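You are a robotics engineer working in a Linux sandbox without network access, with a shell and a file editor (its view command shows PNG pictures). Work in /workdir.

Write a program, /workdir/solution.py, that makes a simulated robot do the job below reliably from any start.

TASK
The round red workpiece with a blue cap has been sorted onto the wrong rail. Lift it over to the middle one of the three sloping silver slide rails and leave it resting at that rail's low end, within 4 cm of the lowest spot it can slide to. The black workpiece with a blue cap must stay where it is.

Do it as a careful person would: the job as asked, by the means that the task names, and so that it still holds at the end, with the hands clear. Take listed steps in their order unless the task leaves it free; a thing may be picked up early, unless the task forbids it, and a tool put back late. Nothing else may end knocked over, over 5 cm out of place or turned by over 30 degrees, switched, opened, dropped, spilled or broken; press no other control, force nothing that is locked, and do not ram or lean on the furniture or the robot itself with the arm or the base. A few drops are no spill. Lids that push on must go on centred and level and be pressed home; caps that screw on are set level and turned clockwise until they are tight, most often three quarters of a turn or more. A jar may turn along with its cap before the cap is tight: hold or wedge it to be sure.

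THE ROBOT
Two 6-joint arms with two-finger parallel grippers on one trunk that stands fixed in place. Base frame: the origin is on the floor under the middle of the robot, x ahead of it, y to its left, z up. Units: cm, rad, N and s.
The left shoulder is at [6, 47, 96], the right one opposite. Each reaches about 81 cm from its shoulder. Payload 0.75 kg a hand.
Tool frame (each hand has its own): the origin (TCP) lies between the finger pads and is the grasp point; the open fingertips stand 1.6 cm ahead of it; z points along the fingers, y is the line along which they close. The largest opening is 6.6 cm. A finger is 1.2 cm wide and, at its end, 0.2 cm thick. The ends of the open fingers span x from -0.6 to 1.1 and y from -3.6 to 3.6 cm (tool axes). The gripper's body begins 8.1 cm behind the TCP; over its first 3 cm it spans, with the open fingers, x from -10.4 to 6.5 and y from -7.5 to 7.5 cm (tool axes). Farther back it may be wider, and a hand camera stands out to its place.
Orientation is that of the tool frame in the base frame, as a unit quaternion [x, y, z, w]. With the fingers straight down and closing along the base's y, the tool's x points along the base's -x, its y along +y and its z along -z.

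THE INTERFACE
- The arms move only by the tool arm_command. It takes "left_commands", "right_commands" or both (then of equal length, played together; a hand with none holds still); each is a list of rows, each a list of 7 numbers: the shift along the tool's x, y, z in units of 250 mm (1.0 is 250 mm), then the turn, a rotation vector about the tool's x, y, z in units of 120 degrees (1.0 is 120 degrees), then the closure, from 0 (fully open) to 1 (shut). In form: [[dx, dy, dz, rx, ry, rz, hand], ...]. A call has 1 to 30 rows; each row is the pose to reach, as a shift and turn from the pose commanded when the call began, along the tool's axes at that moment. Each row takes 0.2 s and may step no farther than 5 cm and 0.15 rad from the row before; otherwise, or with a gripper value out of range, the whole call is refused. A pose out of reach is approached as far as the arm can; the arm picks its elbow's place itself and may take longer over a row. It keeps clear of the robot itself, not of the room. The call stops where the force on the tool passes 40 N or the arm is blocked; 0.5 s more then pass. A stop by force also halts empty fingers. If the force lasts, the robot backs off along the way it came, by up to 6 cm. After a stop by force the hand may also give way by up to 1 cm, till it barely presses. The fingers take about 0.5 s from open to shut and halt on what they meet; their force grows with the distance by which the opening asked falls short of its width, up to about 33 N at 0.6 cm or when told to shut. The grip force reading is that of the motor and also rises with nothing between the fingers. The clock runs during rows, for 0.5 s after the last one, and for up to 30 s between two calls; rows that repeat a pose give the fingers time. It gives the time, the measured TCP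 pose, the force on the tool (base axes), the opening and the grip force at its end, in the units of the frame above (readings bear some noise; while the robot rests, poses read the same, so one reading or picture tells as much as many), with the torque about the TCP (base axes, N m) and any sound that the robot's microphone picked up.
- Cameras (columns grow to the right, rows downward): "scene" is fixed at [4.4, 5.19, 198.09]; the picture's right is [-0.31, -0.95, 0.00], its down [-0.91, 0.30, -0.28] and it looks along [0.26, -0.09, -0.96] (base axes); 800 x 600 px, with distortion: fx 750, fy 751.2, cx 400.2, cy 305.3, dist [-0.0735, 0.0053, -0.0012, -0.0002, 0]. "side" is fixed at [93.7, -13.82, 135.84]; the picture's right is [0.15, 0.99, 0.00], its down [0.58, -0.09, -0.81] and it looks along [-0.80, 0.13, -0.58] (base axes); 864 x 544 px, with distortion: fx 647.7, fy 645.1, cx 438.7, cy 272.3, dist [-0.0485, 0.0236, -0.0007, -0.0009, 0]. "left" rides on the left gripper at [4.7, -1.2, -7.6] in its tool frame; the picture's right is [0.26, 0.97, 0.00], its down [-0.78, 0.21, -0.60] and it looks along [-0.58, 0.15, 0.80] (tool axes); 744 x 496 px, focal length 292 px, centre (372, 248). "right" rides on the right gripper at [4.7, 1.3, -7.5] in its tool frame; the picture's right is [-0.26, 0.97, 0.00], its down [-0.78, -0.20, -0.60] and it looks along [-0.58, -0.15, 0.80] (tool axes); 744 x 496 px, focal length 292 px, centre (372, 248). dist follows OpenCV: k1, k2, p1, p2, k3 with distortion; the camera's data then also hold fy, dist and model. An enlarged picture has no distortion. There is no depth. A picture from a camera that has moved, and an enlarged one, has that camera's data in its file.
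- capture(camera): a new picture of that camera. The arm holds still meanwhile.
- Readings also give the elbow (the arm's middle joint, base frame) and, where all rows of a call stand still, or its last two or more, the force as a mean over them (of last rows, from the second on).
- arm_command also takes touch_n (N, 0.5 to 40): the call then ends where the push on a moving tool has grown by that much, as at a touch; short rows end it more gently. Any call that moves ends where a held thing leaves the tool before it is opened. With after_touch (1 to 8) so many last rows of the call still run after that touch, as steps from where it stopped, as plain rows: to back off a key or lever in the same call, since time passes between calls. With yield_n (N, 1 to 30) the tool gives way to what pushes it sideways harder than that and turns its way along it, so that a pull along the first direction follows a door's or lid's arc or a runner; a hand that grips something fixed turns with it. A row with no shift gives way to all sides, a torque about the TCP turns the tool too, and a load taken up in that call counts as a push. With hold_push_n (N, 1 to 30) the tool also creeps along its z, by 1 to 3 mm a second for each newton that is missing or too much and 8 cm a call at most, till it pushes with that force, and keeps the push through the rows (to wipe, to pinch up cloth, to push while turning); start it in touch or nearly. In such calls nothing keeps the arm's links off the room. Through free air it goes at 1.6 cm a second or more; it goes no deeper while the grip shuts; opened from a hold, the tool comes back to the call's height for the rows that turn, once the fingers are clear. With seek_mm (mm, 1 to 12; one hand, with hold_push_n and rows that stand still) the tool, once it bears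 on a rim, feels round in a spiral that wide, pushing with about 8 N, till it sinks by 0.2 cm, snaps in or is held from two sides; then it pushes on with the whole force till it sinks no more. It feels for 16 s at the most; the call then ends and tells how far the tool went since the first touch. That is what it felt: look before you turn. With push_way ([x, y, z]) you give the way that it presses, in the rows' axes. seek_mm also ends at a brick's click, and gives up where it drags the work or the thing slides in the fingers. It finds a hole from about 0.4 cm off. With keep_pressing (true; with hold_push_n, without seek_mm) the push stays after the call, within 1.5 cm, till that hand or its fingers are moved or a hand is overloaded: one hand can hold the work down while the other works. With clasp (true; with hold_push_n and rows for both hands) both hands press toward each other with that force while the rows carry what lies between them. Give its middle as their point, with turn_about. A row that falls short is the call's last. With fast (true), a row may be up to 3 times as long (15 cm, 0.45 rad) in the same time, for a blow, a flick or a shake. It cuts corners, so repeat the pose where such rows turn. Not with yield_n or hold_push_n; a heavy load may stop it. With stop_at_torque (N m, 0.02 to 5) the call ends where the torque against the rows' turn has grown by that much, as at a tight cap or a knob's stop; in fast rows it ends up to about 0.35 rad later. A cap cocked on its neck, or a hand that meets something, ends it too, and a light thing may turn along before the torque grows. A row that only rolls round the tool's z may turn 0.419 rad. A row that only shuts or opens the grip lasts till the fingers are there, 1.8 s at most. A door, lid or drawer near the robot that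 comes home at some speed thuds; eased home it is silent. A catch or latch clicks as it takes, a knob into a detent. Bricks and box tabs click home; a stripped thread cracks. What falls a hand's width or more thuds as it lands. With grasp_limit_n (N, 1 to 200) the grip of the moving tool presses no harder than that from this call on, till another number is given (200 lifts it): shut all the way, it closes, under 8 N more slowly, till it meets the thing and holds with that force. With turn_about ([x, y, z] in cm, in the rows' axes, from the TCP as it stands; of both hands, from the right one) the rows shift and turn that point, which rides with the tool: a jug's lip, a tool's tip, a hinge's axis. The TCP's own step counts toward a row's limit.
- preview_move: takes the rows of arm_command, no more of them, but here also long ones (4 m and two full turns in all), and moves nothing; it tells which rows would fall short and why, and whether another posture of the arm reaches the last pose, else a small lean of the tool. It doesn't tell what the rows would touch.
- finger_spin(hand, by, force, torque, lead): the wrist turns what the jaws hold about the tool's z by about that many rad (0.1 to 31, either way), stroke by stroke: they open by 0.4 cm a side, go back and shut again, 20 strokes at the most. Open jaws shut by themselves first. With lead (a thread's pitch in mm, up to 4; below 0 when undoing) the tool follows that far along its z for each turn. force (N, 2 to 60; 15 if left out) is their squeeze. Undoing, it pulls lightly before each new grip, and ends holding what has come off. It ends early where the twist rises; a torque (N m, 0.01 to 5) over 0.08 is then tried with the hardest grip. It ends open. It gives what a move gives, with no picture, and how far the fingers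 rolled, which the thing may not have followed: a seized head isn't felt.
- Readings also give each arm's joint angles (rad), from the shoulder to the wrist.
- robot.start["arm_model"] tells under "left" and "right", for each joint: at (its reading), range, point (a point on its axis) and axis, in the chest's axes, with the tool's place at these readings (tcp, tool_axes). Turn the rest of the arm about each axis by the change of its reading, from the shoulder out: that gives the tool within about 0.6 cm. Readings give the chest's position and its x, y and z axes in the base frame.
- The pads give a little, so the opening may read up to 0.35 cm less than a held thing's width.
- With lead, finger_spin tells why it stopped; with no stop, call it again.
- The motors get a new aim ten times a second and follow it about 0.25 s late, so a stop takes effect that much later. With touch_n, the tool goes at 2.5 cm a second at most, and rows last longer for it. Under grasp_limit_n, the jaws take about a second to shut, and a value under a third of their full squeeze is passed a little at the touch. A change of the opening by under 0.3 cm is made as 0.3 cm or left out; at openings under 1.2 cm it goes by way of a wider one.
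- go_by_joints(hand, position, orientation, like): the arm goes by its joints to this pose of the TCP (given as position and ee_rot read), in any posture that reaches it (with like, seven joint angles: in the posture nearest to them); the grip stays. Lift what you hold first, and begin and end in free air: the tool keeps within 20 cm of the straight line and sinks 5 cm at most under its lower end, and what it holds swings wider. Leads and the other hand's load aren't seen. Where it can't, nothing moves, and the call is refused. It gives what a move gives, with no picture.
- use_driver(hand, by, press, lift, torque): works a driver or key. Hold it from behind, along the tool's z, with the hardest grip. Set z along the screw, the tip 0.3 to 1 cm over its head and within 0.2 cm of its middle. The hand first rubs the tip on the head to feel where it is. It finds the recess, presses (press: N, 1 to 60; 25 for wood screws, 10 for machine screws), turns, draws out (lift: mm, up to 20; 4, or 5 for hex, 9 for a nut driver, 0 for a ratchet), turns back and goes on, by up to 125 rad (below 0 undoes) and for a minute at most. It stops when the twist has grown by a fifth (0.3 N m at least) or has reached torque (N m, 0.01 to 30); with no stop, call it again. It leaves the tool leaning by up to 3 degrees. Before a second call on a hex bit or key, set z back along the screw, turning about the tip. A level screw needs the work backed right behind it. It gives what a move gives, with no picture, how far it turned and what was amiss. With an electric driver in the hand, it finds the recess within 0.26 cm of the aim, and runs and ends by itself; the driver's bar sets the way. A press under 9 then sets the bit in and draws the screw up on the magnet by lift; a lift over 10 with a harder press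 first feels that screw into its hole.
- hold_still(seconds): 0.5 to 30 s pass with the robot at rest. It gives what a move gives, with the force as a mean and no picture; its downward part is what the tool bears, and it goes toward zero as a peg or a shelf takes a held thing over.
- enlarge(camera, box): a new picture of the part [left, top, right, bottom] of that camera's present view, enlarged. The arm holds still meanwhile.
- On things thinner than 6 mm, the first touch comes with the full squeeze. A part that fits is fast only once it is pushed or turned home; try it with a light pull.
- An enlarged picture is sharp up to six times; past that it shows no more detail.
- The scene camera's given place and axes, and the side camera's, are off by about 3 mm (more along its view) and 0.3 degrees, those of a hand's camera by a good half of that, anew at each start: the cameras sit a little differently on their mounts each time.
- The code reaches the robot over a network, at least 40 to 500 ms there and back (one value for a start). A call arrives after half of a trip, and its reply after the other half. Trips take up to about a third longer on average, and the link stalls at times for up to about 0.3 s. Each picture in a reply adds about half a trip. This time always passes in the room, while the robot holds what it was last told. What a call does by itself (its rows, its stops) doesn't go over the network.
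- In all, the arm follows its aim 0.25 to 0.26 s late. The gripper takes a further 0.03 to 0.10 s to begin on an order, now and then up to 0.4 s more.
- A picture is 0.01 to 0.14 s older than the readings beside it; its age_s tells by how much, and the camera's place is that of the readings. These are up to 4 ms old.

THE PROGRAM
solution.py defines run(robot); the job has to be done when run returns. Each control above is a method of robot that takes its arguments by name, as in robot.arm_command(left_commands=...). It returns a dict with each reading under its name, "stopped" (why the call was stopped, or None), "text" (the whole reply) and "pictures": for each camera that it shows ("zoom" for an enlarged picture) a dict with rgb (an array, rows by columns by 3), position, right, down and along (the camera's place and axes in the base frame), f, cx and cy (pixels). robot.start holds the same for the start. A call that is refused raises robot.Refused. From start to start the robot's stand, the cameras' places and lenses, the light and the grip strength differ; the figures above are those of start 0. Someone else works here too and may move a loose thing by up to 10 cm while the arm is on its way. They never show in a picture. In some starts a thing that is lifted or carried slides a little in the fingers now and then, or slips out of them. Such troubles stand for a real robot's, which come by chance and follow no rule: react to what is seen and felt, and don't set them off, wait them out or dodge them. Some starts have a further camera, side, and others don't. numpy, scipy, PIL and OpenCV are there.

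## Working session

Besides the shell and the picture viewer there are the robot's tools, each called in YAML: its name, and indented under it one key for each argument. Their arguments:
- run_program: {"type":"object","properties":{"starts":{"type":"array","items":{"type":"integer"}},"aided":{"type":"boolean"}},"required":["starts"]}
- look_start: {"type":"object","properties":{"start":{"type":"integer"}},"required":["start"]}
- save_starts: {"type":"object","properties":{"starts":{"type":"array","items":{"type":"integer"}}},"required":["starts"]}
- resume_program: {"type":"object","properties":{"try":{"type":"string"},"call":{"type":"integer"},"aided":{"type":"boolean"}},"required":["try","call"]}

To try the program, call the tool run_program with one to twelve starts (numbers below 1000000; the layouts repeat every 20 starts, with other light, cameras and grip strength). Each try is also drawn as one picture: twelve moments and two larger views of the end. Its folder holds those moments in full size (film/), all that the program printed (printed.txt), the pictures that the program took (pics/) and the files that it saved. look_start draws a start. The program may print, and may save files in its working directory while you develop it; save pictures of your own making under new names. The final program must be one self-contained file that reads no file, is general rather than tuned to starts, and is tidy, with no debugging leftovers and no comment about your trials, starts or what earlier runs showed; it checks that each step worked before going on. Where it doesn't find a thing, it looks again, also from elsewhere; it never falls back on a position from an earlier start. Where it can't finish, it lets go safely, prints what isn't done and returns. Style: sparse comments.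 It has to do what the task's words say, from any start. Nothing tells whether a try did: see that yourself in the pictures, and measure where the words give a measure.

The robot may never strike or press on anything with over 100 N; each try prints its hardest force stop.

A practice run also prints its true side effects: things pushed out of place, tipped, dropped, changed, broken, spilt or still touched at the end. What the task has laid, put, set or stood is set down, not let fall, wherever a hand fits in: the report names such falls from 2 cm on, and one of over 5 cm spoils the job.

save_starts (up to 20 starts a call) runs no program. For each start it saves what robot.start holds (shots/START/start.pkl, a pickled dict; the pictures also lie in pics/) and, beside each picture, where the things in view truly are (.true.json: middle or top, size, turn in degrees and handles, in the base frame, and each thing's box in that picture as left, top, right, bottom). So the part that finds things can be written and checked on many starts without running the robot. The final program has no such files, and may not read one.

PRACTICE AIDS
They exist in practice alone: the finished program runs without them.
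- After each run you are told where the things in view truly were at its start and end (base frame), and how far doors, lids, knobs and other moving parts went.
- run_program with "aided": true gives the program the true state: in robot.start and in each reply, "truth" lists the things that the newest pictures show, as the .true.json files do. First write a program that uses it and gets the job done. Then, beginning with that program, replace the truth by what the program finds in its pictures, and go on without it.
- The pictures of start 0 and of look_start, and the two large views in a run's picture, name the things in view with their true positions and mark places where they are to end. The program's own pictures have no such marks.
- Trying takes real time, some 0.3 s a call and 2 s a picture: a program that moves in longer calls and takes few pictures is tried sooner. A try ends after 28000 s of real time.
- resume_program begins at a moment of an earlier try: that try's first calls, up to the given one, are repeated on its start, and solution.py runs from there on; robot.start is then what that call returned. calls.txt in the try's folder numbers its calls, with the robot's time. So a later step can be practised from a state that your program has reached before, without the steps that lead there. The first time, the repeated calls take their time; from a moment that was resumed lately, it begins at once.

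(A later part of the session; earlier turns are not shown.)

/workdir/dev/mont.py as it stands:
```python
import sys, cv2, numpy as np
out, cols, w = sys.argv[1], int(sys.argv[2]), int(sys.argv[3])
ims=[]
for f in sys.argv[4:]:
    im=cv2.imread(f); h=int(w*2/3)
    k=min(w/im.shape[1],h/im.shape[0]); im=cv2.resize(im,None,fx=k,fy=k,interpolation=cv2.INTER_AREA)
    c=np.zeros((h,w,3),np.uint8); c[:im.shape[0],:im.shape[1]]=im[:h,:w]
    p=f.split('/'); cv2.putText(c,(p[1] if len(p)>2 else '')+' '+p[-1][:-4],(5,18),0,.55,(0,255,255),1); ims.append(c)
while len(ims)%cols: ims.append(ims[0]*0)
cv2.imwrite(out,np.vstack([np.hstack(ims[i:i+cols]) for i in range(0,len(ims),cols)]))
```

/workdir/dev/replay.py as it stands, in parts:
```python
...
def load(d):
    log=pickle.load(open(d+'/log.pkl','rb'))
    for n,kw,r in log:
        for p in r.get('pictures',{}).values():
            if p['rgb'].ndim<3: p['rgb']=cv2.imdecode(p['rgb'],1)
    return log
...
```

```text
truly, at the end (base frame, cm): capped workpiece middle [37.8, -8.3, 81.3], turned -90.0 degrees; second slide rail top [47.3, -8.2, 83.6], turned -90.0 degrees; sorter air pressure knob middle [34.9, -25.3, 95.1], turned to 1440.0 degrees (shut 0.0, open 2400.0); cap middle [37.2, -8.3, 82.8], turned -90.0 degrees; sorter air valve middle [39.3, -25.3, 83.6], turned to 90.0 degrees (shut 0.0, open 90.0); cap middle [40.0, 29.0, 81.3], turned -90.0 degrees; cap feeder air pressure knob middle [35.0, -40.5, 93.6], turned to 1440.0 degrees (shut 0.0, open 2400.0); workpiece magazine pusher middle [50.5, 11.0, 82.2], slid to 0.0 (shut 0.0, open 8.0); capped workpiece middle [40.0, 29.0, 79.7], turned -90.0 degrees; workpiece middle [57.7, 11.0, 94.7], turned 25.0 degrees; workpiece middle [57.7, 11.0, 92.2], turned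 2.0 degrees; workpiece middle [57.7, 11.0, 89.7], turned -21.0 degrees; workpiece middle [57.7, 11.0, 87.2], turned -44.0 degrees; second belt pusher middle [65.9, -8.2, 90.4], slid to 0.0 (shut 0.0, open 6.2); cap feeder air valve middle [39.4, -40.5, 82.1], turned to 90.0 degrees (shut 0.0, open 90.0); first belt pusher middle [65.9, -0.6, 90.4], slid to 0.0 (shut 0.0, open 6.2)
truly, parts that move: sorter air pressure knob turns from 0 (shut) to 2400 (open) degrees: 1440 at the start, 1440 to 1440 on the way, 1440 at the end; cap feeder air pressure knob turns from 0 (shut) to 2400 (open) degrees: 1440 at the start, 1440 to 1440 on the way, 1440 at the end; sorter air valve turns from 0 (shut) to 90 (open) degrees: 90 at the start, 90 to 90 on the way, 90 at the end; cap feeder air valve turns from 0 (shut) to 90 (open) degrees: 90 at the start, 90 to 90 on the way, 90 at the end; workpiece magazine pusher slides from 0 (shut) to 80 (open) mm: 0 at the start, 0 to 0 on the way, 0 at the end; third belt pusher slides from 0 (shut) to 62 (open) mm: 0 at the start, 0 to 0 on the way, 0 at the end; cap magazine pusher slides from 0 (shut) to 80 (open) mm: 0 at the start, 0 to 0 on the way, 0 at the end; second belt pusher slides from 0 (shut) to 62 (open) mm: 0 at the start, 0 to 0 on the way, 0 at the end
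Done. {'grip ': 1, 'pick ': 4, 'carry ': 6}

start 10: the program ran to its end; ended at 37 s after 33 calls; force stops 0; side effects: none; picture: runs/009_start10/film.png
truly, at the start (base frame, cm): capped workpiece middle [47.8, -0.6, 81.3], turned -90.0 degrees; second slide rail top [57.3, -8.2, 83.6], turned -90.0 degrees; sorter air pressure knob middle [44.9, -25.3, 95.1], turned to 1440.0 degrees (shut 0.0, open 2400.0); cap middle [47.2, -0.6, 82.8], turned -90.0 degrees; cap feeder air pressure knob middle [45.0, -40.5, 93.6], turned to 1440.0 degrees (shut 0.0, open 2400.0); sorter air valve middle [49.3, -25.3, 83.6], turned to 90.0 degrees (shut 0.0, open 90.0); cap middle [50.0, 29.0, 81.3], turned -90.0 degrees; capped workpiece middle [50.0, 29.0, 79.7], turned -90.0 degrees; cap feeder air valve middle [49.4, -40.5, 82.1], turned to 90.0 degrees (shut 0.0, open 90.0); workpiece middle [67.7, 11.0, 94.7], turned 25.0 degrees; workpiece middle [67.7, 11.0, 92.2], turned 2.0 degrees; workpiece middle [67.7, 11.0, 89.7], turned -21.0 degrees; workpiece middle [67.7, 11.0, 87.2], turned -44.0 degrees; workpiece middle [67.7, 11.0, 82.2], turned -90.0 degrees; cap magazine pusher middle [62.8, -41.3, 81.6], slid to 0.0 (shut 0.0, open 8.0); cap middle [62.8, -48.5, 88.1], turned -5.0 degrees
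truly, at the end (base frame, cm): capped workpiece middle [47.7, -8.2, 81.3], turned -84.0 degrees; second slide rail top [57.3, -8.2, 83.6], turned -90.0 degrees; sorter air pressure knob middle [44.9, -25.3, 95.1], turned to 1440.0 degrees (shut 0.0, open 2400.0); cap middle [47.2, -8.2, 82.8], turned -84.0 degrees; sorter air valve middle [49.3, -25.3, 83.6], turned to 90.0 degrees (shut 0.0, open 90.0); cap feeder air pressure knob middle [45.0, -40.5, 93.6], turned to 1440.0 degrees (shut 0.0, open 2400.0); workpiece middle [67.7, 11.0, 94.7], turned 25.0 degrees; workpiece middle [67.7, 11.0, 92.2], turned 2.0 degrees; workpiece middle [67.7, 11.0, 89.7], turned -21.0 degrees; cap feeder air valve middle [49.4, -40.5, 82.1], turned to 90.0 degrees (shut 0.0, open 90.0); cap middle [50.0, 29.0, 81.3], turned -90.0 degrees; workpiece middle [67.7, 11.0, 87.2], turned -44.0 degrees; second belt pusher middle [75.9, -8.2, 90.4], slid to 0.0 (shut 0.0, open 6.2); capped workpiece middle [50.0, 29.0, 79.7], turned -90.0 degrees; workpiece middle [67.7, 11.0, 82.2], turned -90.0 degrees; third belt pusher middle [75.9, -15.9, 90.4], slid to 0.0 (shut 0.0, open 6.2)
truly, parts that move: sorter air pressure knob turns from 0 (shut) to 2400 (open) degrees: 1440 at the start, 1440 to 1440 on the way, 1440 at the end; cap feeder air pressure knob turns from 0 (shut) to 2400 (open) degrees: 1440 at the start, 1440 to 1440 on the way, 1440 at the end; sorter air valve turns from 0 (shut) to 90 (open) degrees: 90 at the start, 90 to 90 on the way, 90 at the end; cap feeder air valve turns from 0 (shut) to 90 (open) degrees: 90 at the start, 90 to 90 on the way, 90 at the end; cap magazine pusher slides from 0 (shut) to 80 (open) mm: 0 at the start, 0 to 0 on the way, 0 at the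 end; third belt pusher slides from 0 (shut) to 62 (open) mm: 0 at the start, 0 to 0 on the way, 0 at the end; second belt pusher slides from 0 (shut) to 62 (open) mm: 0 at the start, 0 to 0 on the way, 0 at the end; first belt pusher slides from 0 (shut) to 62 (open) mm: 0 at the start, 0 to 0 on the way, 0 at the end
Done. {'grip ': 1, 'pick ': 4, 'carry ': 6}

start 11: the program ran to its end; ended at 112 s after 93 calls; force stops 0; side effects: none; picture: runs/009_start11/film.png
truly, at the start (base frame, cm): capped workpiece middle [42.8, -0.6, 81.3], turned -90.0 degrees; second slide rail top [52.3, -8.2, 83.6], turned -90.0 degrees; sorter air pressure knob middle [39.9, -25.3, 95.1], turned to 1440.0 degrees (shut 0.0, open 2400.0); cap middle [42.2, -0.6, 82.8], turned -90.0 degrees; cap feeder air pressure knob middle [40.0, -40.5, 93.6], turned to 1440.0 degrees (shut 0.0, open 2400.0); sorter air valve middle [44.3, -25.3, 83.6], turned to 90.0 degrees (shut 0.0, open 90.0); cap feeder air valve middle [44.4, -40.5, 82.1], turned to 90.0 degrees (shut 0.0, open 90.0); workpiece middle [62.7, 11.0, 94.7], turned 25.0 degrees; workpiece middle [62.7, 11.0, 92.2], turned 2.0 degrees; cap middle [45.0, 29.0, 81.3], turned -90.0 degrees; workpiece middle [62.7, 11.0, 89.7], turned -21.0 degrees; workpiece middle [62.7, 11.0, 87.2], turned -44.0 degrees; capped workpiece middle [45.0, 29.0, 79.7], turned -90.0 degrees; cap magazine pusher middle [57.8, -41.3, 81.6], slid to 0.0 (shut 0.0, open 8.0); cap middle [57.8, -48.5, 88.1], turned -5.0 degrees; cap middle [57.8, -48.5, 86.8], turned -22.0 degrees
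truly, at the end (base frame, cm): capped workpiece middle [42.0, -0.7, 81.8], turned -93.0 degrees; second slide rail top [52.3, -8.2, 83.6], turned -90.0 degrees; cap middle [42.2, -0.7, 83.4], turned -93.0 degrees; sorter air pressure knob middle [39.9, -25.3, 95.1], turned to 1440.0 degrees (shut 0.0, open 2400.0); sorter air valve middle [44.3, -25.3, 83.6], turned to 90.0 degrees (shut 0.0, open 90.0); workpiece middle [62.7, 11.0, 89.7], turned -21.0 degrees; workpiece middle [62.7, 11.0, 87.2], turned -44.0 degrees; workpiece middle [62.7, 11.0, 92.2], turned 2.0 degrees; workpiece middle [62.7, 11.0, 94.7], turned 25.0 degrees; cap middle [45.0, 29.0, 81.3], turned -90.0 degrees; first belt pusher middle [70.9, -0.6, 90.4], slid to 0.0 (shut 0.0, open 6.2); capped workpiece middle [45.0, 29.0, 79.7], turned -90.0 degrees; second belt pusher middle [70.9, -8.2, 90.4], slid to 0.0 (shut 0.0, open 6.2); third belt pusher middle [70.9, -15.9, 90.4], slid to 0.0 (shut 0.0, open 6.2); cap feeder air pressure knob middle [40.0, -40.5, 93.6], turned to 1440.0 degrees (shut 0.0, open 2400.0); cap feeder air valve middle [44.4, -40.5, 82.1], turned to 90.0 degrees (shut 0.0, open 90.0)
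truly, parts that move: sorter air pressure knob turns from 0 (shut) to 2400 (open) degrees: 1440 at the start, 1440 to 1440 on the way, 1440 at the end; cap feeder air pressure knob turns from 0 (shut) to 2400 (open) degrees: 1440 at the start, 1440 to 1440 on the way, 1440 at the end; sorter air valve turns from 0 (shut) to 90 (open) degrees: 90 at the start, 90 to 90 on the way, 90 at the end; cap feeder air valve turns from 0 (shut) to 90 (open) degrees: 90 at the start, 90 to 90 on the way, 90 at the end; cap magazine pusher slides from 0 (shut) to 80 (open) mm: 0 at the start, 0 to 0 on the way, 0 at the end; third belt pusher slides from 0 (shut) to 62 (open) mm: 0 at the start, 0 to 0 on the way, 0 at the end; second belt pusher slides from 0 (shut) to 62 (open) mm: 0 at the start, 0 to 0 on the way, 0 at the end; first belt pusher slides from 0 (shut) to 62 (open) mm: 0 at the start, 0 to 0 on the way, 0 at the end
Not done: too many attempts {'STOP': 1, 'LOST': 1, 'grip ': 1, 'pick ': 11, 'carry ': 1}

start 12: the program ran to its end; ended at 41 s after 33 calls; force stops 0; side effects: none; picture: runs/009_start12/film.png
truly, at the start (base frame, cm): capped workpiece middle [37.8, -0.6, 81.3], turned -90.0 degrees; second slide rail top [47.3, -8.2, 83.6], turned -90.0 degrees; sorter air pressure knob middle [34.9, -25.3, 95.1], turned to 1440.0 degrees (shut 0.0, open 2400.0); sorter air valve middle [39.3, -25.3, 83.6], turned to 90.0 degrees (shut 0.0, open 90.0); cap middle [37.2, -0.6, 82.8], turned -90.0 degrees; cap feeder air pressure knob middle [35.0, -40.5, 93.6], turned to 1440.0 degrees (shut 0.0, open 2400.0); workpiece middle [57.7, 11.0, 94.7], turned 25.0 degrees; workpiece middle [57.7, 11.0, 92.2], turned 2.0 degrees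; workpiece magazine pusher middle [50.5, 11.0, 82.2], slid to 0.0 (shut 0.0, open 8.0); workpiece middle [57.7, 11.0, 89.7], turned -21.0 degrees; workpiece middle [57.7, 11.0, 87.2], turned -44.0 degrees; cap feeder air valve middle [39.4, -40.5, 82.1], turned to 90.0 degrees (shut 0.0, open 90.0); cap middle [40.0, 29.0, 81.3], turned -90.0 degrees; capped workpiece middle [40.0, 29.0, 79.7], turned -90.0 degrees; third belt pusher middle [65.9, -15.9, 90.4], slid to 0.0 (shut 0.0, open 6.2); first belt pusher middle [65.9, -0.6, 90.4], slid to 0.0 (shut 0.0, open 6.2)
truly, at the end (base frame, cm): capped workpiece middle [37.8, -8.2, 81.3], turned -91.0 degrees; second slide rail top [47.3, -8.2, 83.6], turned -90.0 degrees; sorter air pressure knob middle [34.9, -25.3, 95.1], turned to 1440.0 degrees (shut 0.0, open 2400.0); cap middle [37.2, -8.2, 82.8], turned -91.0 degrees; sorter air valve middle [39.3, -25.3, 83.6], turned to 90.0 degrees (shut 0.0, open 90.0); cap middle [40.0, 29.0, 81.3], turned -90.0 degrees; cap feeder air pressure knob middle [35.0, -40.5, 93.6], turned to 1440.0 degrees (shut 0.0, open 2400.0); workpiece magazine pusher middle [50.5, 11.0, 82.2], slid to 0.0 (shut 0.0, open 8.0); capped workpiece middle [40.0, 29.0, 79.7], turned -90.0 degrees; workpiece middle [57.7, 11.0, 94.7], turned 25.0 degrees; workpiece middle [57.7, 11.0, 92.2], turned 2.0 degrees; workpiece middle [57.7, 11.0, 89.7], turned -21.0 degrees; workpiece middle [57.7, 11.0, 87.2], turned -44.0 degrees; cap feeder air valve middle [39.4, -40.5, 82.1], turned to 90.0 degrees (shut 0.0, open 90.0); second belt pusher middle [65.9, -8.2, 90.4], slid to 0.0 (shut 0.0, open 6.2); third belt pusher middle [65.9, -15.9, 90.4], slid to 0.0 (shut 0.0, open 6.2)
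truly, parts that move: sorter air pressure knob turns from 0 (shut) to 2400 (open) degrees: 1440 at the start, 1440 to 1440 on the way, 1440 at the end; sorter air valve turns from 0 (shut) to 90 (open) degrees: 90 at the start, 90 to 90 on the way, 90 at the end; cap feeder air pressure knob turns from 0 (shut) to 2400 (open) degrees: 1440 at the start, 1440 to 1440 on the way, 1440 at the end; workpiece magazine pusher slides from 0 (shut) to 80 (open) mm: 0 at the start, 0 to 0 on the way, 0 at the end; cap feeder air valve turns from 0 (shut) to 90 (open) degrees: 90 at the start, 90 to 90 on the way, 90 at the end; third belt pusher slides from 0 (shut) to 62 (open) mm: 0 at the start, 0 to 0 on the way, 0 at the end; first belt pusher slides from 0 (shut) to 62 (open) mm: 0 at the start, 0 to 0 on the way, 0 at the end; second belt pusher slides from 0 (shut) to 62 (open) mm: 0 at the start, 0 to 0 on the way, 0 at the end
Done. {'grip ': 1, 'pick ': 4, 'carry ': 6}

start 13: the program ran to its end; ended at 38 s after 37 calls; force stops 0; side effects: none; picture: runs/009_start13/film.png
truly, at the start (base frame, cm): capped workpiece middle [47.8, -0.6, 81.3], turned -90.0 degrees; second slide rail top [57.3, -8.2, 83.6], turned -90.0 degrees; sorter air pressure knob middle [44.9, -25.3, 95.1], turned to 1440.0 degrees (shut 0.0, open 2400.0); cap middle [47.2, -0.6, 82.8], turned -90.0 degrees; sorter air valve middle [49.3, -25.3, 83.6], turned to 90.0 degrees (shut 0.0, open 90.0); cap feeder air pressure knob middle [45.0, -40.5, 93.6], turned to 1440.0 degrees (shut 0.0, open 2400.0); cap middle [50.0, 29.0, 81.3], turned -90.0 degrees; workpiece magazine pusher middle [60.5, 11.0, 82.2], slid to 0.0 (shut 0.0, open 8.0); capped workpiece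 middle [50.0, 29.0, 79.7], turned -90.0 degrees; workpiece middle [67.7, 11.0, 94.7], turned 25.0 degrees; workpiece middle [67.7, 11.0, 92.2], turned 2.0 degrees; workpiece middle [67.7, 11.0, 89.7], turned -21.0 degrees; workpiece middle [67.7, 11.0, 87.2], turned -44.0 degrees; cap feeder air valve middle [49.4, -40.5, 82.1], turned to 90.0 degrees (shut 0.0, open 90.0); workpiece middle [67.7, 11.0, 82.2], turned -90.0 degrees; first belt pusher middle [75.9, -0.6, 90.4], slid to 0.0 (shut 0.0, open 6.2)
truly, at the end (base frame, cm): capped workpiece middle [47.8, -8.2, 81.3], turned -89.0 degrees; second slide rail top [57.3, -8.2, 83.6], turned -90.0 degrees; cap middle [47.2, -8.2, 82.8], turned -89.0 degrees; sorter air pressure knob middle [44.9, -25.3, 95.1], turned to 1440.0 degrees (shut 0.0, open 2400.0); sorter air valve middle [49.3, -25.3, 83.6], turned to 90.0 degrees (shut 0.0, open 90.0); cap feeder air pressure knob middle [45.0, -40.5, 93.6], turned to 1440.0 degrees (shut 0.0, open 2400.0); workpiece middle [67.7, 11.0, 94.7], turned 25.0 degrees; workpiece middle [67.7, 11.0, 92.2], turned 2.0 degrees; workpiece middle [67.7, 11.0, 89.7], turned -21.0 degrees; cap middle [50.0, 29.0, 81.3], turned -90.0 degrees; workpiece middle [67.7, 11.0, 87.2], turned -44.0 degrees; cap feeder air valve middle [49.4, -40.5, 82.1], turned to 90.0 degrees (shut 0.0, open 90.0); capped workpiece middle [50.0, 29.0, 79.7], turned -90.0 degrees; second belt pusher middle [75.9, -8.2, 90.4], slid to 0.0 (shut 0.0, open 6.2); workpiece middle [67.7, 11.0, 82.2], turned -90.0 degrees; first belt pusher middle [75.9, -0.6, 90.4], slid to 0.0 (shut 0.0, open 6.2)
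truly, parts that move: sorter air pressure knob turns from 0 (shut) to 2400 (open) degrees: 1440 at the start, 1440 to 1440 on the way, 1440 at the end; sorter air valve turns from 0 (shut) to 90 (open) degrees: 90 at the start, 90 to 90 on the way, 90 at the end; cap feeder air pressure knob turns from 0 (shut) to 2400 (open) degrees: 1440 at the start, 1440 to 1440 on the way, 1440 at the end; workpiece magazine pusher slides from 0 (shut) to 80 (open) mm: 0 at the start, 0 to 0 on the way, 0 at the end; cap feeder air valve turns from 0 (shut) to 90 (open) degrees: 90 at the start, 90 to 90 on the way, 90 at the end; first belt pusher slides from 0 (shut) to 62 (open) mm: 0 at the start, 0 to 0 on the way, 0 at the end; third belt pusher slides from 0 (shut) to 62 (open) mm: 0 at the start, 0 to 0 on the way, 0 at the end; second belt pusher slides from 0 (shut) to 62 (open) mm: 0 at the start, 0 to 0 on the way, 0 at the end
Done. {'grip ': 1, 'pick ': 6, 'carry ': 6}

start 14: the program ran to its end; ended at 49 s after 33 calls; force stops 0; side effects: none; picture: runs/009_start14/film.png
truly, at the start (base frame, cm): capped workpiece middle [42.8, -0.6, 81.3], turned -90.0 degrees; second slide rail top [52.3, -8.2, 83.6], turned -90.0 degrees; sorter air pressure knob middle [39.9, -25.3, 95.1], turned to 1440.0 degrees (shut 0.0, open 2400.0); sorter air valve middle [44.3, -25.3, 83.6], turned to 90.0 degrees (shut 0.0, open 90.0); cap feeder air pressure knob middle [40.0, -40.5, 93.6], turned to 1440.0 degrees (shut 0.0, open 2400.0); cap middle [42.2, -0.6, 82.8], turned -90.0 degrees; cap feeder air valve middle [44.4, -40.5, 82.1], turned to 90.0 degrees (shut 0.0, open 90.0); workpiece middle [62.7, 11.0, 94.7], turned 25.0 degrees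; workpiece middle [62.7, 11.0, 92.2], turned 2.0 degrees; cap middle [45.0, 29.0, 81.3], turned -90.0 degrees; workpiece middle [62.7, 11.0, 89.7], turned -21.0 degrees; capped workpiece middle [45.0, 29.0, 79.7], turned -90.0 degrees; workpiece middle [62.7, 11.0, 87.2], turned -44.0 degrees; workpiece middle [62.7, 11.0, 82.2], turned -90.0 degrees; cap magazine pusher middle [57.8, -41.3, 81.6], slid to 0.0 (shut 0.0, open 8.0); third belt pusher middle [70.9, -15.9, 90.4], slid to 0.0 (shut 0.0, open 6.2)
truly, at the end (base frame, cm): capped workpiece middle [42.7, -8.2, 81.3], turned -86.0 degrees; second slide rail top [52.3, -8.2, 83.6], turned -90.0 degrees; cap middle [42.2, -8.2, 82.8], turned -86.0 degrees; sorter air pressure knob middle [39.9, -25.3, 95.1], turned to 1440.0 degrees (shut 0.0, open 2400.0); sorter air valve middle [44.3, -25.3, 83.6], turned to 90.0 degrees (shut 0.0, open 90.0); cap feeder air pressure knob middle [40.0, -40.5, 93.6], turned to 1440.0 degrees (shut 0.0, open 2400.0); cap middle [45.0, 29.0, 81.3], turned -90.0 degrees; workpiece middle [62.7, 11.0, 94.7], turned 25.0 degrees; workpiece middle [62.7, 11.0, 92.2], turned 2.0 degrees; capped workpiece middle [45.0, 29.0, 79.7], turned -90.0 degrees; workpiece middle [62.7, 11.0, 89.7], turned -21.0 degrees; workpiece middle [62.7, 11.0, 87.2], turned -44.0 degrees; cap feeder air valve middle [44.4, -40.5, 82.1], turned to 90.0 degrees (shut 0.0, open 90.0); second belt pusher middle [70.9, -8.2, 90.4], slid to 0.0 (shut 0.0, open 6.2); workpiece middle [62.7, 11.0, 82.2], turned -90.0 degrees; first belt pusher middle [70.9, -0.6, 90.4], slid to 0.0 (shut 0.0, open 6.2)
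truly, parts that move: sorter air pressure knob turns from 0 (shut) to 2400 (open) degrees: 1440 at the start, 1440 to 1440 on the way, 1440 at the end; sorter air valve turns from 0 (shut) to 90 (open) degrees: 90 at the start, 90 to 90 on the way, 90 at the end; cap feeder air pressure knob turns from 0 (shut) to 2400 (open) degrees: 1440 at the start, 1440 to 1440 on the way, 1440 at the end; cap feeder air valve turns from 0 (shut) to 90 (open) degrees: 90 at the start, 90 to 90 on the way, 90 at the end; cap magazine pusher slides from 0 (shut) to 80 (open) mm: 0 at the start, 0 to 0 on the way, 0 at the end; third belt pusher slides from 0 (shut) to 62 (open) mm: 0 at the start, 0 to 0 on the way, 0 at the end; second belt pusher slides from 0 (shut) to 62 (open) mm: 0 at the start, 0 to 0 on the way, 0 at the end; first belt pusher slides from 0 (shut) to 62 (open) mm: 0 at the start, 0 to 0 on the way, 0 at the end
Done. {'grip ': 1, 'pick ': 4, 'carry ': 6}

start 15: the program ran to its end; ended at 44 s after 37 calls; force stops 0; side effects: none; picture: runs/009_start15/film.png
truly, at the start (base frame, cm): capped workpiece middle [42.8, -0.6, 81.3], turned -90.0 degrees; second slide rail top [52.3, -8.2, 83.6], turned -90.0 degrees; sorter air pressure knob middle [39.9, -25.3, 95.1], turned to 1440.0 degrees (shut 0.0, open 2400.0); cap middle [42.2, -0.6, 82.8], turned -90.0 degrees; cap feeder air pressure knob middle [40.0, -40.5, 93.6], turned to 1440.0 degrees (shut 0.0, open 2400.0); sorter air valve middle [44.3, -25.3, 83.6], turned to 90.0 degrees (shut 0.0, open 90.0); workpiece magazine pusher middle [55.5, 11.0, 82.2], slid to 0.0 (shut 0.0, open 8.0); cap middle [45.0, 29.0, 81.3], turned -90.0 degrees; workpiece middle [62.7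, 11.0, 94.7], turned 25.0 degrees; capped workpiece middle [45.0, 29.0, 79.7], turned -90.0 degrees; workpiece middle [62.7, 11.0, 92.2], turned 2.0 degrees; workpiece middle [62.7, 11.0, 89.7], turned -21.0 degrees; cap feeder air valve middle [44.4, -40.5, 82.1], turned to 90.0 degrees (shut 0.0, open 90.0); workpiece middle [62.7, 11.0, 87.2], turned -44.0 degrees; cap magazine pusher middle [57.8, -41.3, 81.6], slid to 0.0 (shut 0.0, open 8.0); third belt pusher middle [70.9, -15.9, 90.4], slid to 0.0 (shut 0.0, open 6.2)
truly, at the end (base frame, cm): capped workpiece middle [42.8, -8.2, 81.3], turned -89.0 degrees; second slide rail top [52.3, -8.2, 83.6], turned -90.0 degrees; sorter air pressure knob middle [39.9, -25.3, 95.1], turned to 1440.0 degrees (shut 0.0, open 2400.0); cap middle [42.2, -8.2, 82.8], turned -89.0 degrees; sorter air valve middle [44.3, -25.3, 83.6], turned to 90.0 degrees (shut 0.0, open 90.0); cap feeder air pressure knob middle [40.0, -40.5, 93.6], turned to 1440.0 degrees (shut 0.0, open 2400.0); cap middle [45.0, 29.0, 81.3], turned -90.0 degrees; workpiece middle [62.7, 11.0, 94.7], turned 25.0 degrees; capped workpiece middle [45.0, 29.0, 79.7], turned -90.0 degrees; workpiece middle [62.7, 11.0, 92.2], turned 2.0 degrees; workpiece middle [62.7, 11.0, 89.7], turned -21.0 degrees; workpiece middle [62.7, 11.0, 87.2], turned -44.0 degrees; cap feeder air valve middle [44.4, -40.5, 82.1], turned to 90.0 degrees (shut 0.0, open 90.0); second belt pusher middle [70.9, -8.2, 90.4], slid to 0.0 (shut 0.0, open 6.2); first belt pusher middle [70.9, -0.6, 90.4], slid to 0.0 (shut 0.0, open 6.2); third belt pusher middle [70.9, -15.9, 90.4], slid to 0.0 (shut 0.0, open 6.2)
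truly, parts that move: sorter air pressure knob turns from 0 (shut) to 2400 (open) degrees: 1440 at the start, 1440 to 1440 on the way, 1440 at the end; cap feeder air pressure knob turns from 0 (shut) to 2400 (open) degrees: 1440 at the start, 1440 to 1440 on the way, 1440 at the end; sorter air valve turns from 0 (shut) to 90 (open) degrees: 90 at the start, 90 to 90 on the way, 90 at the end; workpiece magazine pusher slides from 0 (shut) to 80 (open) mm: 0 at the start, 0 to 0 on the way, 0 at the end; cap feeder air valve turns from 0 (shut) to 90 (open) degrees: 90 at the start, 90 to 90 on the way, 90 at the end; cap magazine pusher slides from 0 (shut) to 80 (open) mm: 0 at the start, 0 to 0 on the way, 0 at the end; third belt pusher slides from 0 (shut) to 62 (open) mm: 0 at the start, 0 to 0 on the way, 0 at the end; second belt pusher slides from 0 (shut) to 62 (open) mm: 0 at the start, 0 to 0 on the way, 0 at the end
Done. {'grip ': 1, 'pick ': 6, 'carry ': 6}

start 16: the program ran to its end; ended at 53 s after 37 calls; force stops 0; side effects: none; picture: runs/009_start16/film.png
truly, at the start (base frame, cm): capped workpiece middle [42.8, -0.6, 81.3], turned -90.0 degrees; second slide rail top [52.3, -8.2, 83.6], turned -90.0 degrees; sorter air pressure knob middle [39.9, -25.3, 95.1], turned to 1440.0 degrees (shut 0.0, open 2400.0); cap feeder air pressure knob middle [40.0, -40.5, 93.6], turned to 1440.0 degrees (shut 0.0, open 2400.0); sorter air valve middle [44.3, -25.3, 83.6], turned to 90.0 degrees (shut 0.0, open 90.0); cap middle [42.2, -0.6, 82.8], turned -90.0 degrees; cap feeder air valve middle [44.4, -40.5, 82.1], turned to 90.0 degrees (shut 0.0, open 90.0); cap middle [45.0, 29.0, 81.3], turned -90.0 degrees; capped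 workpiece middle [45.0, 29.0, 79.7], turned -90.0 degrees; workpiece magazine pusher middle [55.5, 11.0, 82.2], slid to 0.0 (shut 0.0, open 8.0); workpiece middle [62.7, 11.0, 94.7], turned 25.0 degrees; cap magazine pusher middle [57.8, -41.3, 81.6], slid to 0.0 (shut 0.0, open 8.0); workpiece middle [62.7, 11.0, 92.2], turned 2.0 degrees; cap middle [57.8, -48.5, 88.1], turned -5.0 degrees; cap middle [57.8, -48.5, 86.8], turned -22.0 degrees; workpiece middle [62.7, 11.0, 89.7], turned -21.0 degrees
truly, at the end (base frame, cm): capped workpiece middle [42.8, -8.3, 81.3], turned -90.0 degrees; second slide rail top [52.3, -8.2, 83.6], turned -90.0 degrees; sorter air pressure knob middle [39.9, -25.3, 95.1], turned to 1440.0 degrees (shut 0.0, open 2400.0); cap middle [42.2, -8.3, 82.8], turned -90.0 degrees; sorter air valve middle [44.3, -25.3, 83.6], turned to 90.0 degrees (shut 0.0, open 90.0); cap feeder air pressure knob middle [40.0, -40.5, 93.6], turned to 1440.0 degrees (shut 0.0, open 2400.0); workpiece magazine pusher middle [55.5, 11.0, 82.2], slid to 0.0 (shut 0.0, open 8.0); cap middle [45.0, 29.0, 81.3], turned -90.0 degrees; workpiece middle [62.7, 11.0, 94.7], turned 25.0 degrees; workpiece middle [62.7, 11.0, 92.2], turned 2.0 degrees; workpiece middle [62.7, 11.0, 89.7], turned -21.0 degrees; capped workpiece middle [45.0, 29.0, 79.7], turned -90.0 degrees; workpiece middle [62.7, 11.0, 87.2], turned -44.0 degrees; second belt pusher middle [70.9, -8.2, 90.4], slid to 0.0 (shut 0.0, open 6.2); cap feeder air valve middle [44.4, -40.5, 82.1], turned to 90.0 degrees (shut 0.0, open 90.0); first belt pusher middle [70.9, -0.6, 90.4], slid to 0.0 (shut 0.0, open 6.2)
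truly, parts that move: sorter air pressure knob turns from 0 (shut) to 2400 (open) degrees: 1440 at the start, 1440 to 1440 on the way, 1440 at the end; cap feeder air pressure knob turns from 0 (shut) to 2400 (open) degrees: 1440 at the start, 1440 to 1440 on the way, 1440 at the end; sorter air valve turns from 0 (shut) to 90 (open) degrees: 90 at the start, 90 to 90 on the way, 90 at the end; cap feeder air valve turns from 0 (shut) to 90 (open) degrees: 90 at the start, 90 to 90 on the way, 90 at the end; workpiece magazine pusher slides from 0 (shut) to 80 (open) mm: 0 at the start, 0 to 0 on the way, 0 at the end; cap magazine pusher slides from 0 (shut) to 80 (open) mm: 0 at the start, 0 to 0 on the way, 0 at the end; third belt pusher slides from 0 (shut) to 62 (open) mm: 0 at the start, 0 to 0 on the way, 0 at the end; second belt pusher slides from 0 (shut) to 62 (open) mm: 0 at the start, 0 to 0 on the way, 0 at the end
Done. {'grip ': 1, 'pick ': 6, 'carry ': 6}

start 17: the program ran to its end; ended at 34 s after 28 calls; force stops 1, the hardest at 40 N; side effects: none; picture: runs/009_start17/film.png
truly, at the start (base frame, cm): capped workpiece middle [42.8, -0.6, 81.3], turned -90.0 degrees; second slide rail top [52.3, -8.2, 83.6], turned -90.0 degrees; sorter air pressure knob middle [39.9, -25.3, 95.1], turned to 1440.0 degrees (shut 0.0, open 2400.0); sorter air valve middle [44.3, -25.3, 83.6], turned to 90.0 degrees (shut 0.0, open 90.0); cap feeder air pressure knob middle [40.0, -40.5, 93.6], turned to 1440.0 degrees (shut 0.0, open 2400.0); cap middle [42.2, -0.6, 82.8], turned -90.0 degrees; cap feeder air valve middle [44.4, -40.5, 82.1], turned to 90.0 degrees (shut 0.0, open 90.0); third belt pusher middle [70.9, -15.9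, 90.4], slid to 0.0 (shut 0.0, open 6.2); second belt pusher middle [70.9, -8.2, 90.4], slid to 0.0 (shut 0.0, open 6.2); cap middle [45.0, 29.0, 81.3], turned -90.0 degrees; workpiece middle [62.7, 11.0, 94.7], turned 25.0 degrees; capped workpiece middle [45.0, 29.0, 79.7], turned -90.0 degrees; workpiece middle [62.7, 11.0, 92.2], turned 2.0 degrees; workpiece middle [62.7, 11.0, 89.7], turned -21.0 degrees; first belt pusher middle [70.9, -0.6, 90.4], slid to 0.0 (shut 0.0, open 6.2); cap middle [57.8, -48.5, 88.1], turned -5.0 degrees
truly, at the end (base frame, cm): capped workpiece middle [42.7, -8.2, 81.3], turned -83.0 degrees; second slide rail top [52.3, -8.2, 83.6], turned -90.0 degrees; cap middle [42.2, -8.2, 82.8], turned -83.0 degrees; sorter air valve middle [44.3, -25.3, 83.6], turned to 90.0 degrees (shut 0.0, open 90.0); sorter air pressure knob middle [39.9, -25.3, 95.1], turned to 1440.0 degrees (shut 0.0, open 2400.0); workpiece middle [62.7, 11.0, 82.2], turned -90.0 degrees; workpiece middle [62.7, 11.0, 87.2], turned -44.0 degrees; workpiece middle [62.7, 11.0, 89.7], turned -21.0 degrees; second belt pusher middle [70.9, -8.2, 90.4], slid to 0.0 (shut 0.0, open 6.2); workpiece middle [62.7, 11.0, 92.2], turned 2.0 degrees; workpiece middle [62.7, 11.0, 94.7], turned 25.0 degrees; first belt pusher middle [70.9, -0.6, 90.4], slid to 0.0 (shut 0.0, open 6.2); third belt pusher middle [70.9, -15.9, 90.4], slid to 0.0 (shut 0.0, open 6.2); cap feeder air valve middle [44.4, -40.5, 82.1], turned to 90.0 degrees (shut 0.0, open 90.0); cap feeder air pressure knob middle [40.0, -40.5, 93.6], turned to 1440.0 degrees (shut 0.0, open 2400.0); cap middle [45.0, 29.0, 81.3], turned -90.0 degrees
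truly, parts that move: sorter air pressure knob turns from 0 (shut) to 2400 (open) degrees: 1440 at the start, 1440 to 1440 on the way, 1440 at the end; sorter air valve turns from 0 (shut) to 90 (open) degrees: 90 at the start, 90 to 90 on the way, 90 at the end; cap feeder air pressure knob turns from 0 (shut) to 2400 (open) degrees: 1440 at the start, 1440 to 1440 on the way, 1440 at the end; cap feeder air valve turns from 0 (shut) to 90 (open) degrees: 90 at the start, 90 to 90 on the way, 90 at the end; third belt pusher slides from 0 (shut) to 62 (open) mm: 0 at the start, 0 to 0 on the way, 0 at the end; second belt pusher slides from 0 (shut) to 62 (open) mm: 0 at the start, 0 to 0 on the way, 0 at the end; first belt pusher slides from 0 (shut) to 62 (open) mm: 0 at the start, 0 to 0 on the way, 0 at the end; workpiece magazine pusher slides from 0 (shut) to 80 (open) mm: 0 at the start, 0 to 0 on the way, 0 at the end
Not done: the arm met something on its way {'STOP': 1, 'REJECTED': 1, 'grip ': 1, 'pick ': 3, 'carry ': 6}
```

```bash
cd /workdir; grep -v "look\|  mv" runs/009_start11/out.txt | sed -n 14,42p | cut -c1-140; echo; tail -22 runs/009_start17/out.txt | cut -c1-260; grep -B2 REJECTED runs/009_start8/out.txt runs/009_start17/out.txt | cut -c1-170; python3 - <<'E'
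import pickle
for s in (11,17):
    log=pickle.load(open(f'/workdir/runs/009_start{s}/log.pkl','rb'))
    for n,kw,r in log:
        if r['stopped']: print(s, r['text'][:900]); print(kw)
E
ls runs/009_start11/pics | grep right.png | head -12
```

```text
pick 0.86 [-0.17  0.22  0.89]
  #16 [([42.8, -0.6, 81.3], 21), ([45.0, 29.0, 79.7], 0)]
  cap [ 2.17  7.64 -0.06] [0. 0. 1.] True
pick 0.0 [ 0.02  0.   -0.05]
grip 3.9 32.6
  #18 [([42.8, -0.6, 81.3], 21), ([45.0, 29.0, 79.7], 0)]
  held [ 0.26 -0.02  3.19] [ 0.01 -0.01 -1.  ] 0.88 3.9
carry low -0.13 y 7.61 gap 0.25
  STOP stopped in row 4 (right hand): the held thing left the tool; the commanded pose is now the measured one None
  #21 [([42.0, -0.7, 81.8], 6), ([45.0, 29.0, 79.7], 0)]
LOST 0.0 0.5
  #25 [([42.0, -0.7, 81.8], 6), ([45.0, 29.0, 79.7], 0)]
  #27 [([42.0, -0.7, 81.8], 6), ([45.0, 29.0, 79.7], 0)]
  cap [1.77 7.52 0.17] [0.36 0.   0.93] True
  #29 [([42.0, -0.7, 81.8], 6), ([45.0, 29.0, 79.7], 0)]
  cap [1.54 7.53 0.47] [ 0.36 -0.    0.93] True
pick 7.0 [0.04 0.27 7.14]
  #31 [([42.0, -0.7, 81.8], 6), ([45.0, 29.0, 79.7], 0)]
  #35 [([42.0, -0.7, 81.8], 6), ([45.0, 29.0, 79.7], 0)]
  #37 [([42.0, -0.7, 81.8], 6), ([45.0, 29.0, 79.7], 0)]
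  cap [1.71 7.53 0.26] [0.36 0.   0.93] True
  #39 [([42.0, -0.7, 81.8], 6), ([45.0, 29.0, 79.7], 0)]
  cap [1.56 7.51 0.44] [ 0.36 -0.    0.93] True
pick 7.0 [0.03 0.14 7.22]
  #41 [([42.0, -0.7, 81.8], 6), ([45.0, 29.0, 79.7], 0)]
  #45 [([42.0, -0.7, 81.8], 6), ([45.0, 29.0, 79.7], 0)]
  #47 [([42.0, -0.7, 81.8], 6), ([45.0, 29.0, 79.7], 0)]
  cap [1.82 7.52 0.13] [0.36 0.   0.93] True
  #49 [([42.0, -0.7, 81.8], 6), ([45.0, 29.0, 79.7], 0)]

    mv [ -78.78 -296.41  544.45] [ -86. -230.  412.] [0 0 1] [ 0.85  3.91 -1.89] [12.3, 20.4, -3.5]
  #20 [([42.7, -8.1, 84.8], 21)]
  look share 0.73 ends 27 change [-0.63  0.07 -0.36] [-0.03  0.34  0.97] tool [4.05 0.07 6.07] [-0.01  0.35 -0.99]
  held [0.48 0.01 2.84] [ 0.03 -0.01 -1.  ] 0.68 3.88
carry low 3.19 y 0.07 gap 1.55
    mv [-4.78 19.98 18.37] [-10.  17.  14.] [0 1 0] [ 0.87 -2.79 -2.24] [1.0, 4.4, 6.3]
  #22 [([43.2, -8.3, 83.6], 21)]
  look share 0.82 ends 37 change [-0.06  0.07  0.14] [-0.28  0.59  0.11] tool [ 3.87 -0.13  4.66] [ 0.64 -0.42  0.1 ]
  held [0.51 0.01 2.84] [ 0.02 -0.01 -1.  ] 0.72 3.88
carry low 1.75 y -0.12 gap 1.38
    mv [ -4.55  34.98 -18.4 ] [ -2.  33. -16.] [0 0 1] [ 0.33 -2.11  2.06] [-11.6, -14.9, 1.7]
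  #24 [([43.6, -8.3, 82.4], 21)]
  look share 0.82 ends 35 change [-0.05  0.1  -0.11] [ 0.38 -0.47 -0.06] tool [ 3.88 -0.12  3.49] [-0.46 -0.03  0.07]
  held [ 0.53 -0.    2.83] [ 0.01 -0.01 -1.  ] 0.77 3.88
carry low 0.64 y -0.15 gap 1.38
    mv [-2.92 12.25  3.43] [-7. 16. -5.] [1 0 0] [ 0.61 -2.51  1.19] [-9.9, -11.4, 3.2]
  #26 [([43.9, -8.3, 81.8], 21)]
  look share 0.81 ends 34 change [-0.05  0.04 -0.02] [0.02 0.12 0.09] tool [ 3.9  -0.06  2.77] [-0.16  0.09 -0.2 ]
  held [0.52 0.01 2.83] [ 0.01 -0.02 -1.  ] 0.66 3.88
carry low -0.09 y -0.07 gap 1.40
  STOP stopped in row 4 (right hand): the force on the tool passed its limit at 40 N (the readings are from after the stop); the commanded pose is now the measured one None
Not done: the arm met something on its way
runs/009_start8/out.txt-  #7 [([42.8, -0.6, 81.3], 21), ([45.0, 29.0, 79.7], 0)]
runs/009_start8/out.txt-  look share 0.56 ends 47 change [ 1.17 -0.35 -1.34] [ 1.04 -1.22 -0.99] tool [-1.95  0.93 16.32] [-1.    0.8   1.29]
runs/009_start8/out.txt:  LOOK REJECTED
--
runs/009_start17/out.txt-  #8 [([42.8, -0.6, 81.3], 21), ([45.0, 29.0, 79.7], 0)]
runs/009_start17/out.txt-  look share 0.46 ends 28 change [-1.    0.99 -0.29] [-0.92  3.04 -0.21] tool [-0.66 -1.11 15.26] [ 1.12 -3.28  0.47]
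runs/009_start17/out.txt:  LOOK REJECTED
11 time: 28.0
left_position: [25.85, 26.15, 110.96]
left_ee_rot: [-0.001, 1.0, -0.01, 0.007]
left_force: [3.8, -1.7, 4.5]
left_wrist_torque: [0.18, 0.27, -0.03]
left_gripper_width: 6.59
left_finger_force: 0.1
left_joint angles: [0.808, -0.241, 0.0, 1.667, 0.003, 1.693, 0.81]
left_elbow: [5.0, 48.0, 126.6]
right_position: [41.32, -0.06, 86.76]
right_ee_rot: [0.004, 0.981, 0.021, 0.193]
right_force: [7.3, 14.0, 2.1]
right_wrist_torque: [-0.25, 0.22, -0.1]
right_gripper_width: 0.0
right_finger_force: 24.2
right_joint angles: [1.028, 0.763, 0.0, 1.091, -0.351, 1.073, 1.171]
right_elbow: [18.9, -25.6, 113.59]
right joints allow a turn about the tool's z of: [1.745, -4.189]
chest position: [0.01, 0.0, 96.0]
chest axes: [[1.0, 0.0, 0.0], [0.0, 1.0, 0.0], [0.0, 0.0, 1.0]]
stopped in row 4 (right hand): the held thing left the tool; the commanded pose is now the measured one
{'right_commands': [[-0.059847762134951764, 0.023725563526925196, -0.11523508632239483, -0.02098930755262134, -0.01343308061473561, 0.008135158381160735, 1.0], [-0.07785990342110422, 0.021221266071755875, -0.1750709439902071, -0.022120708363923863, -0.012691231576687997, 0.00797193066135763, 1.0], [-0.09587204470725666, 0.018716968616586557, -0.23490680165801933, -0.023252109175226385, -0.01194938253864038, 0.007808702941554525, 1.0], [-0.09587204470725666, 0.018716968616586557, -0.23490680165801933, -0.023252109175226385, -0.01194938253864038, 0.007808702941554525, 1.0]]}
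17 time: 33.5
left_position: [25.67, 26.61, 110.74]
left_ee_rot: [-0.002, 1.0, -0.008, 0.001]
left_force: [-1.4, 0.8, -2.5]
left_wrist_torque: [-0.13, -0.16, 0.05]
left_gripper_width: 6.6
left_finger_force: 0.0
left_joint angles: [0.798, -0.248, 0.0, 1.679, 0.01, 1.698, 0.799]
left_elbow: [4.89, 48.09, 126.49]
right_position: [43.69, -7.22, 84.64]
right_ee_rot: [-0.041, 0.976, -0.029, 0.212]
right_force: [-5.0, -7.0, 4.1]
right_wrist_torque: [-0.29, 0.25, -0.17]
right_gripper_width: 4.67
right_finger_force: 0.0
right_joint angles: [0.944, 0.663, 0.0, 1.365, -0.461, 0.939, 1.101]
right_elbow: [19.61, -28.29, 116.0]
right joints allow a turn about the tool's z of: [1.92, -4.014]
chest position: [-0.01, -0.0, 95.99]
chest axes: [[1.0, 0.0, 0.0], [0.0, 1.0, 0.0], [0.0, 0.0, 1.0]]
stops so far: 1, the hardest at 40 N
stopped in row 4 (right hand): the force on the tool passed its limit at 40 N (
{'right_commands': [[-0.04716892674803756, 0.010274814233583724, -0.09885645505406565, -0.015961557386281827, -0.014360434257369497, 0.005976642435731504, 0.0], [-0.045662507560763795, 0.00857805920893537, -0.1950261096179282, -0.015961557386281827, -0.014360434257369497, 0.005976642435731504, 0.0], [-0.04415608837349003, 0.006881304184287019, -0.2911957641817908, -0.015961557386281827, -0.014360434257369497, 0.005976642435731504, 0.0], [-0.04264966918621624, 0.0051845491596386704, -0.38736541874565333, -0.015961557386281827, -0.014360434257369497, 0.005976642435731504, 0.0], [-0.04264966918621624, 0.0051845491596386704, -0.38736541874565333, -0.015961557386281827, -0.014360434257369497, 0.005976642435731504, 0.0]]}
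000_right.png
007_right.png
009_right.png
012_right.png
014_right.png
017_right.png
019_right.png
021_right.png
025_right.png
030_right.png
032_right.png
034_right.png
```

```bash
cd /workdir; grep -v "  mv" runs/009_start17/out.txt | sed -n 1,28p | cut -c1-150; ls runs/009_start17/pics | grep right.png | tr '\n' ' '; P=runs/009_start11/pics; Q=runs/009_start17/pics; L=($(ls $Q/*right.png)); python3 dev/mont.py dev/m.jpg 3 600 $P/025_right.png $P/032_right.png $P/034_right.png ${L[1]} ${L[5]} ${L[-1]}
```

```text
  #3 [([42.8, -0.6, 81.3], 21), ([45.0, 29.0, 79.7], 0)]
rails scene 1.57 [41.65 -8.   80.06]
  #6 [([42.8, -0.6, 81.3], 21), ([45.0, 29.0, 79.7], 0)]
  look share 0.82 ends 48 change [ 1.68 -1.06 -0.09] [-2.99 -3.61  2.93] tool [ 2.28 -0.6  26.28] [ 4.28  2.44 -3.37]
  #8 [([42.8, -0.6, 81.3], 21), ([45.0, 29.0, 79.7], 0)]
  look share 0.46 ends 28 change [-1.    0.99 -0.29] [-0.92  3.04 -0.21] tool [-0.66 -1.11 15.26] [ 1.12 -3.28  0.47]
  LOOK REJECTED
  cap [  8.13 -20.33   9.9 ] [ 0. -0.  1.] False
  cap [1.05 8.66 0.59] [-0. -0.  1.] True
  #10 [([42.8, -0.6, 81.3], 21), ([45.0, 29.0, 79.7], 0)]
  look share 0.66 ends 16 change [-0.16  0.72 -0.08] [-2.77 -0.31  0.81] tool [ 2.18  7.56 10.61] [ 2.93 -0.13 -1.27]
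  cap [1.58 7.75 1.02] [ 0. -0.  1.] True
pick 7.0 [-0.31 -0.19  7.36]
  #12 [([42.8, -0.6, 81.3], 21), ([45.0, 29.0, 79.7], 0)]
  look share 0.85 ends 49 change [-0.87  0.25  0.23] [1.33 0.23 0.03] tool [2.4  7.85 5.71] [-1.38  0.46 -0.01]
  cap [2.04 7.82 0.68] [-0. -0.  1.] True
pick 2.86 [-0.06  0.03  2.46]
  #14 [([42.8, -0.6, 81.3], 21), ([45.0, 29.0, 79.7], 0)]
  look share 0.89 ends 35 change [-0.18  0.37  0.38] [ 2.33 -0.12  0.57] tool [2.79 7.35 3.32] [-2.73  0.21 -0.35]
  cap [ 2.15  7.64 -0.04] [-0.  0.  1.] True
pick 0.66 [-0.33 -0.29  0.07]
grip 3.88 32.7
  #16 [([42.6, -0.8, 81.6], 21), ([45.0, 29.0, 79.7], 0)]
  look share 0.85 ends 33 change [-0.04  0.02 -0.03] [ 0.1  -0.12  0.02] tool [2.69 7.5  3.14] [-2.32  0.07 -0.14]
  held [0.51 0.02 2.84] [ 0.01 -0.02 -1.  ] 0.78 3.88
carry low 0.25 y 7.43 gap 0.20
  #18 [([42.5, -0.7, 84.4], 21), ([45.0, 29.0, 79.7], 0)]
  look share 0.87 ends 44 change [ 0.18 -0.22 -0.09] [-0.27  0.02 -0.19] tool [3.54 7.52 5.76] [-0.58 -0.13 -0.16]
000_right.png 007_right.png 009_right.png 011_right.png 014_right.png 016_right.png 018_right.png 020_right.png 023_right.png 025_right.png 028_right.png 030_right.png 
```

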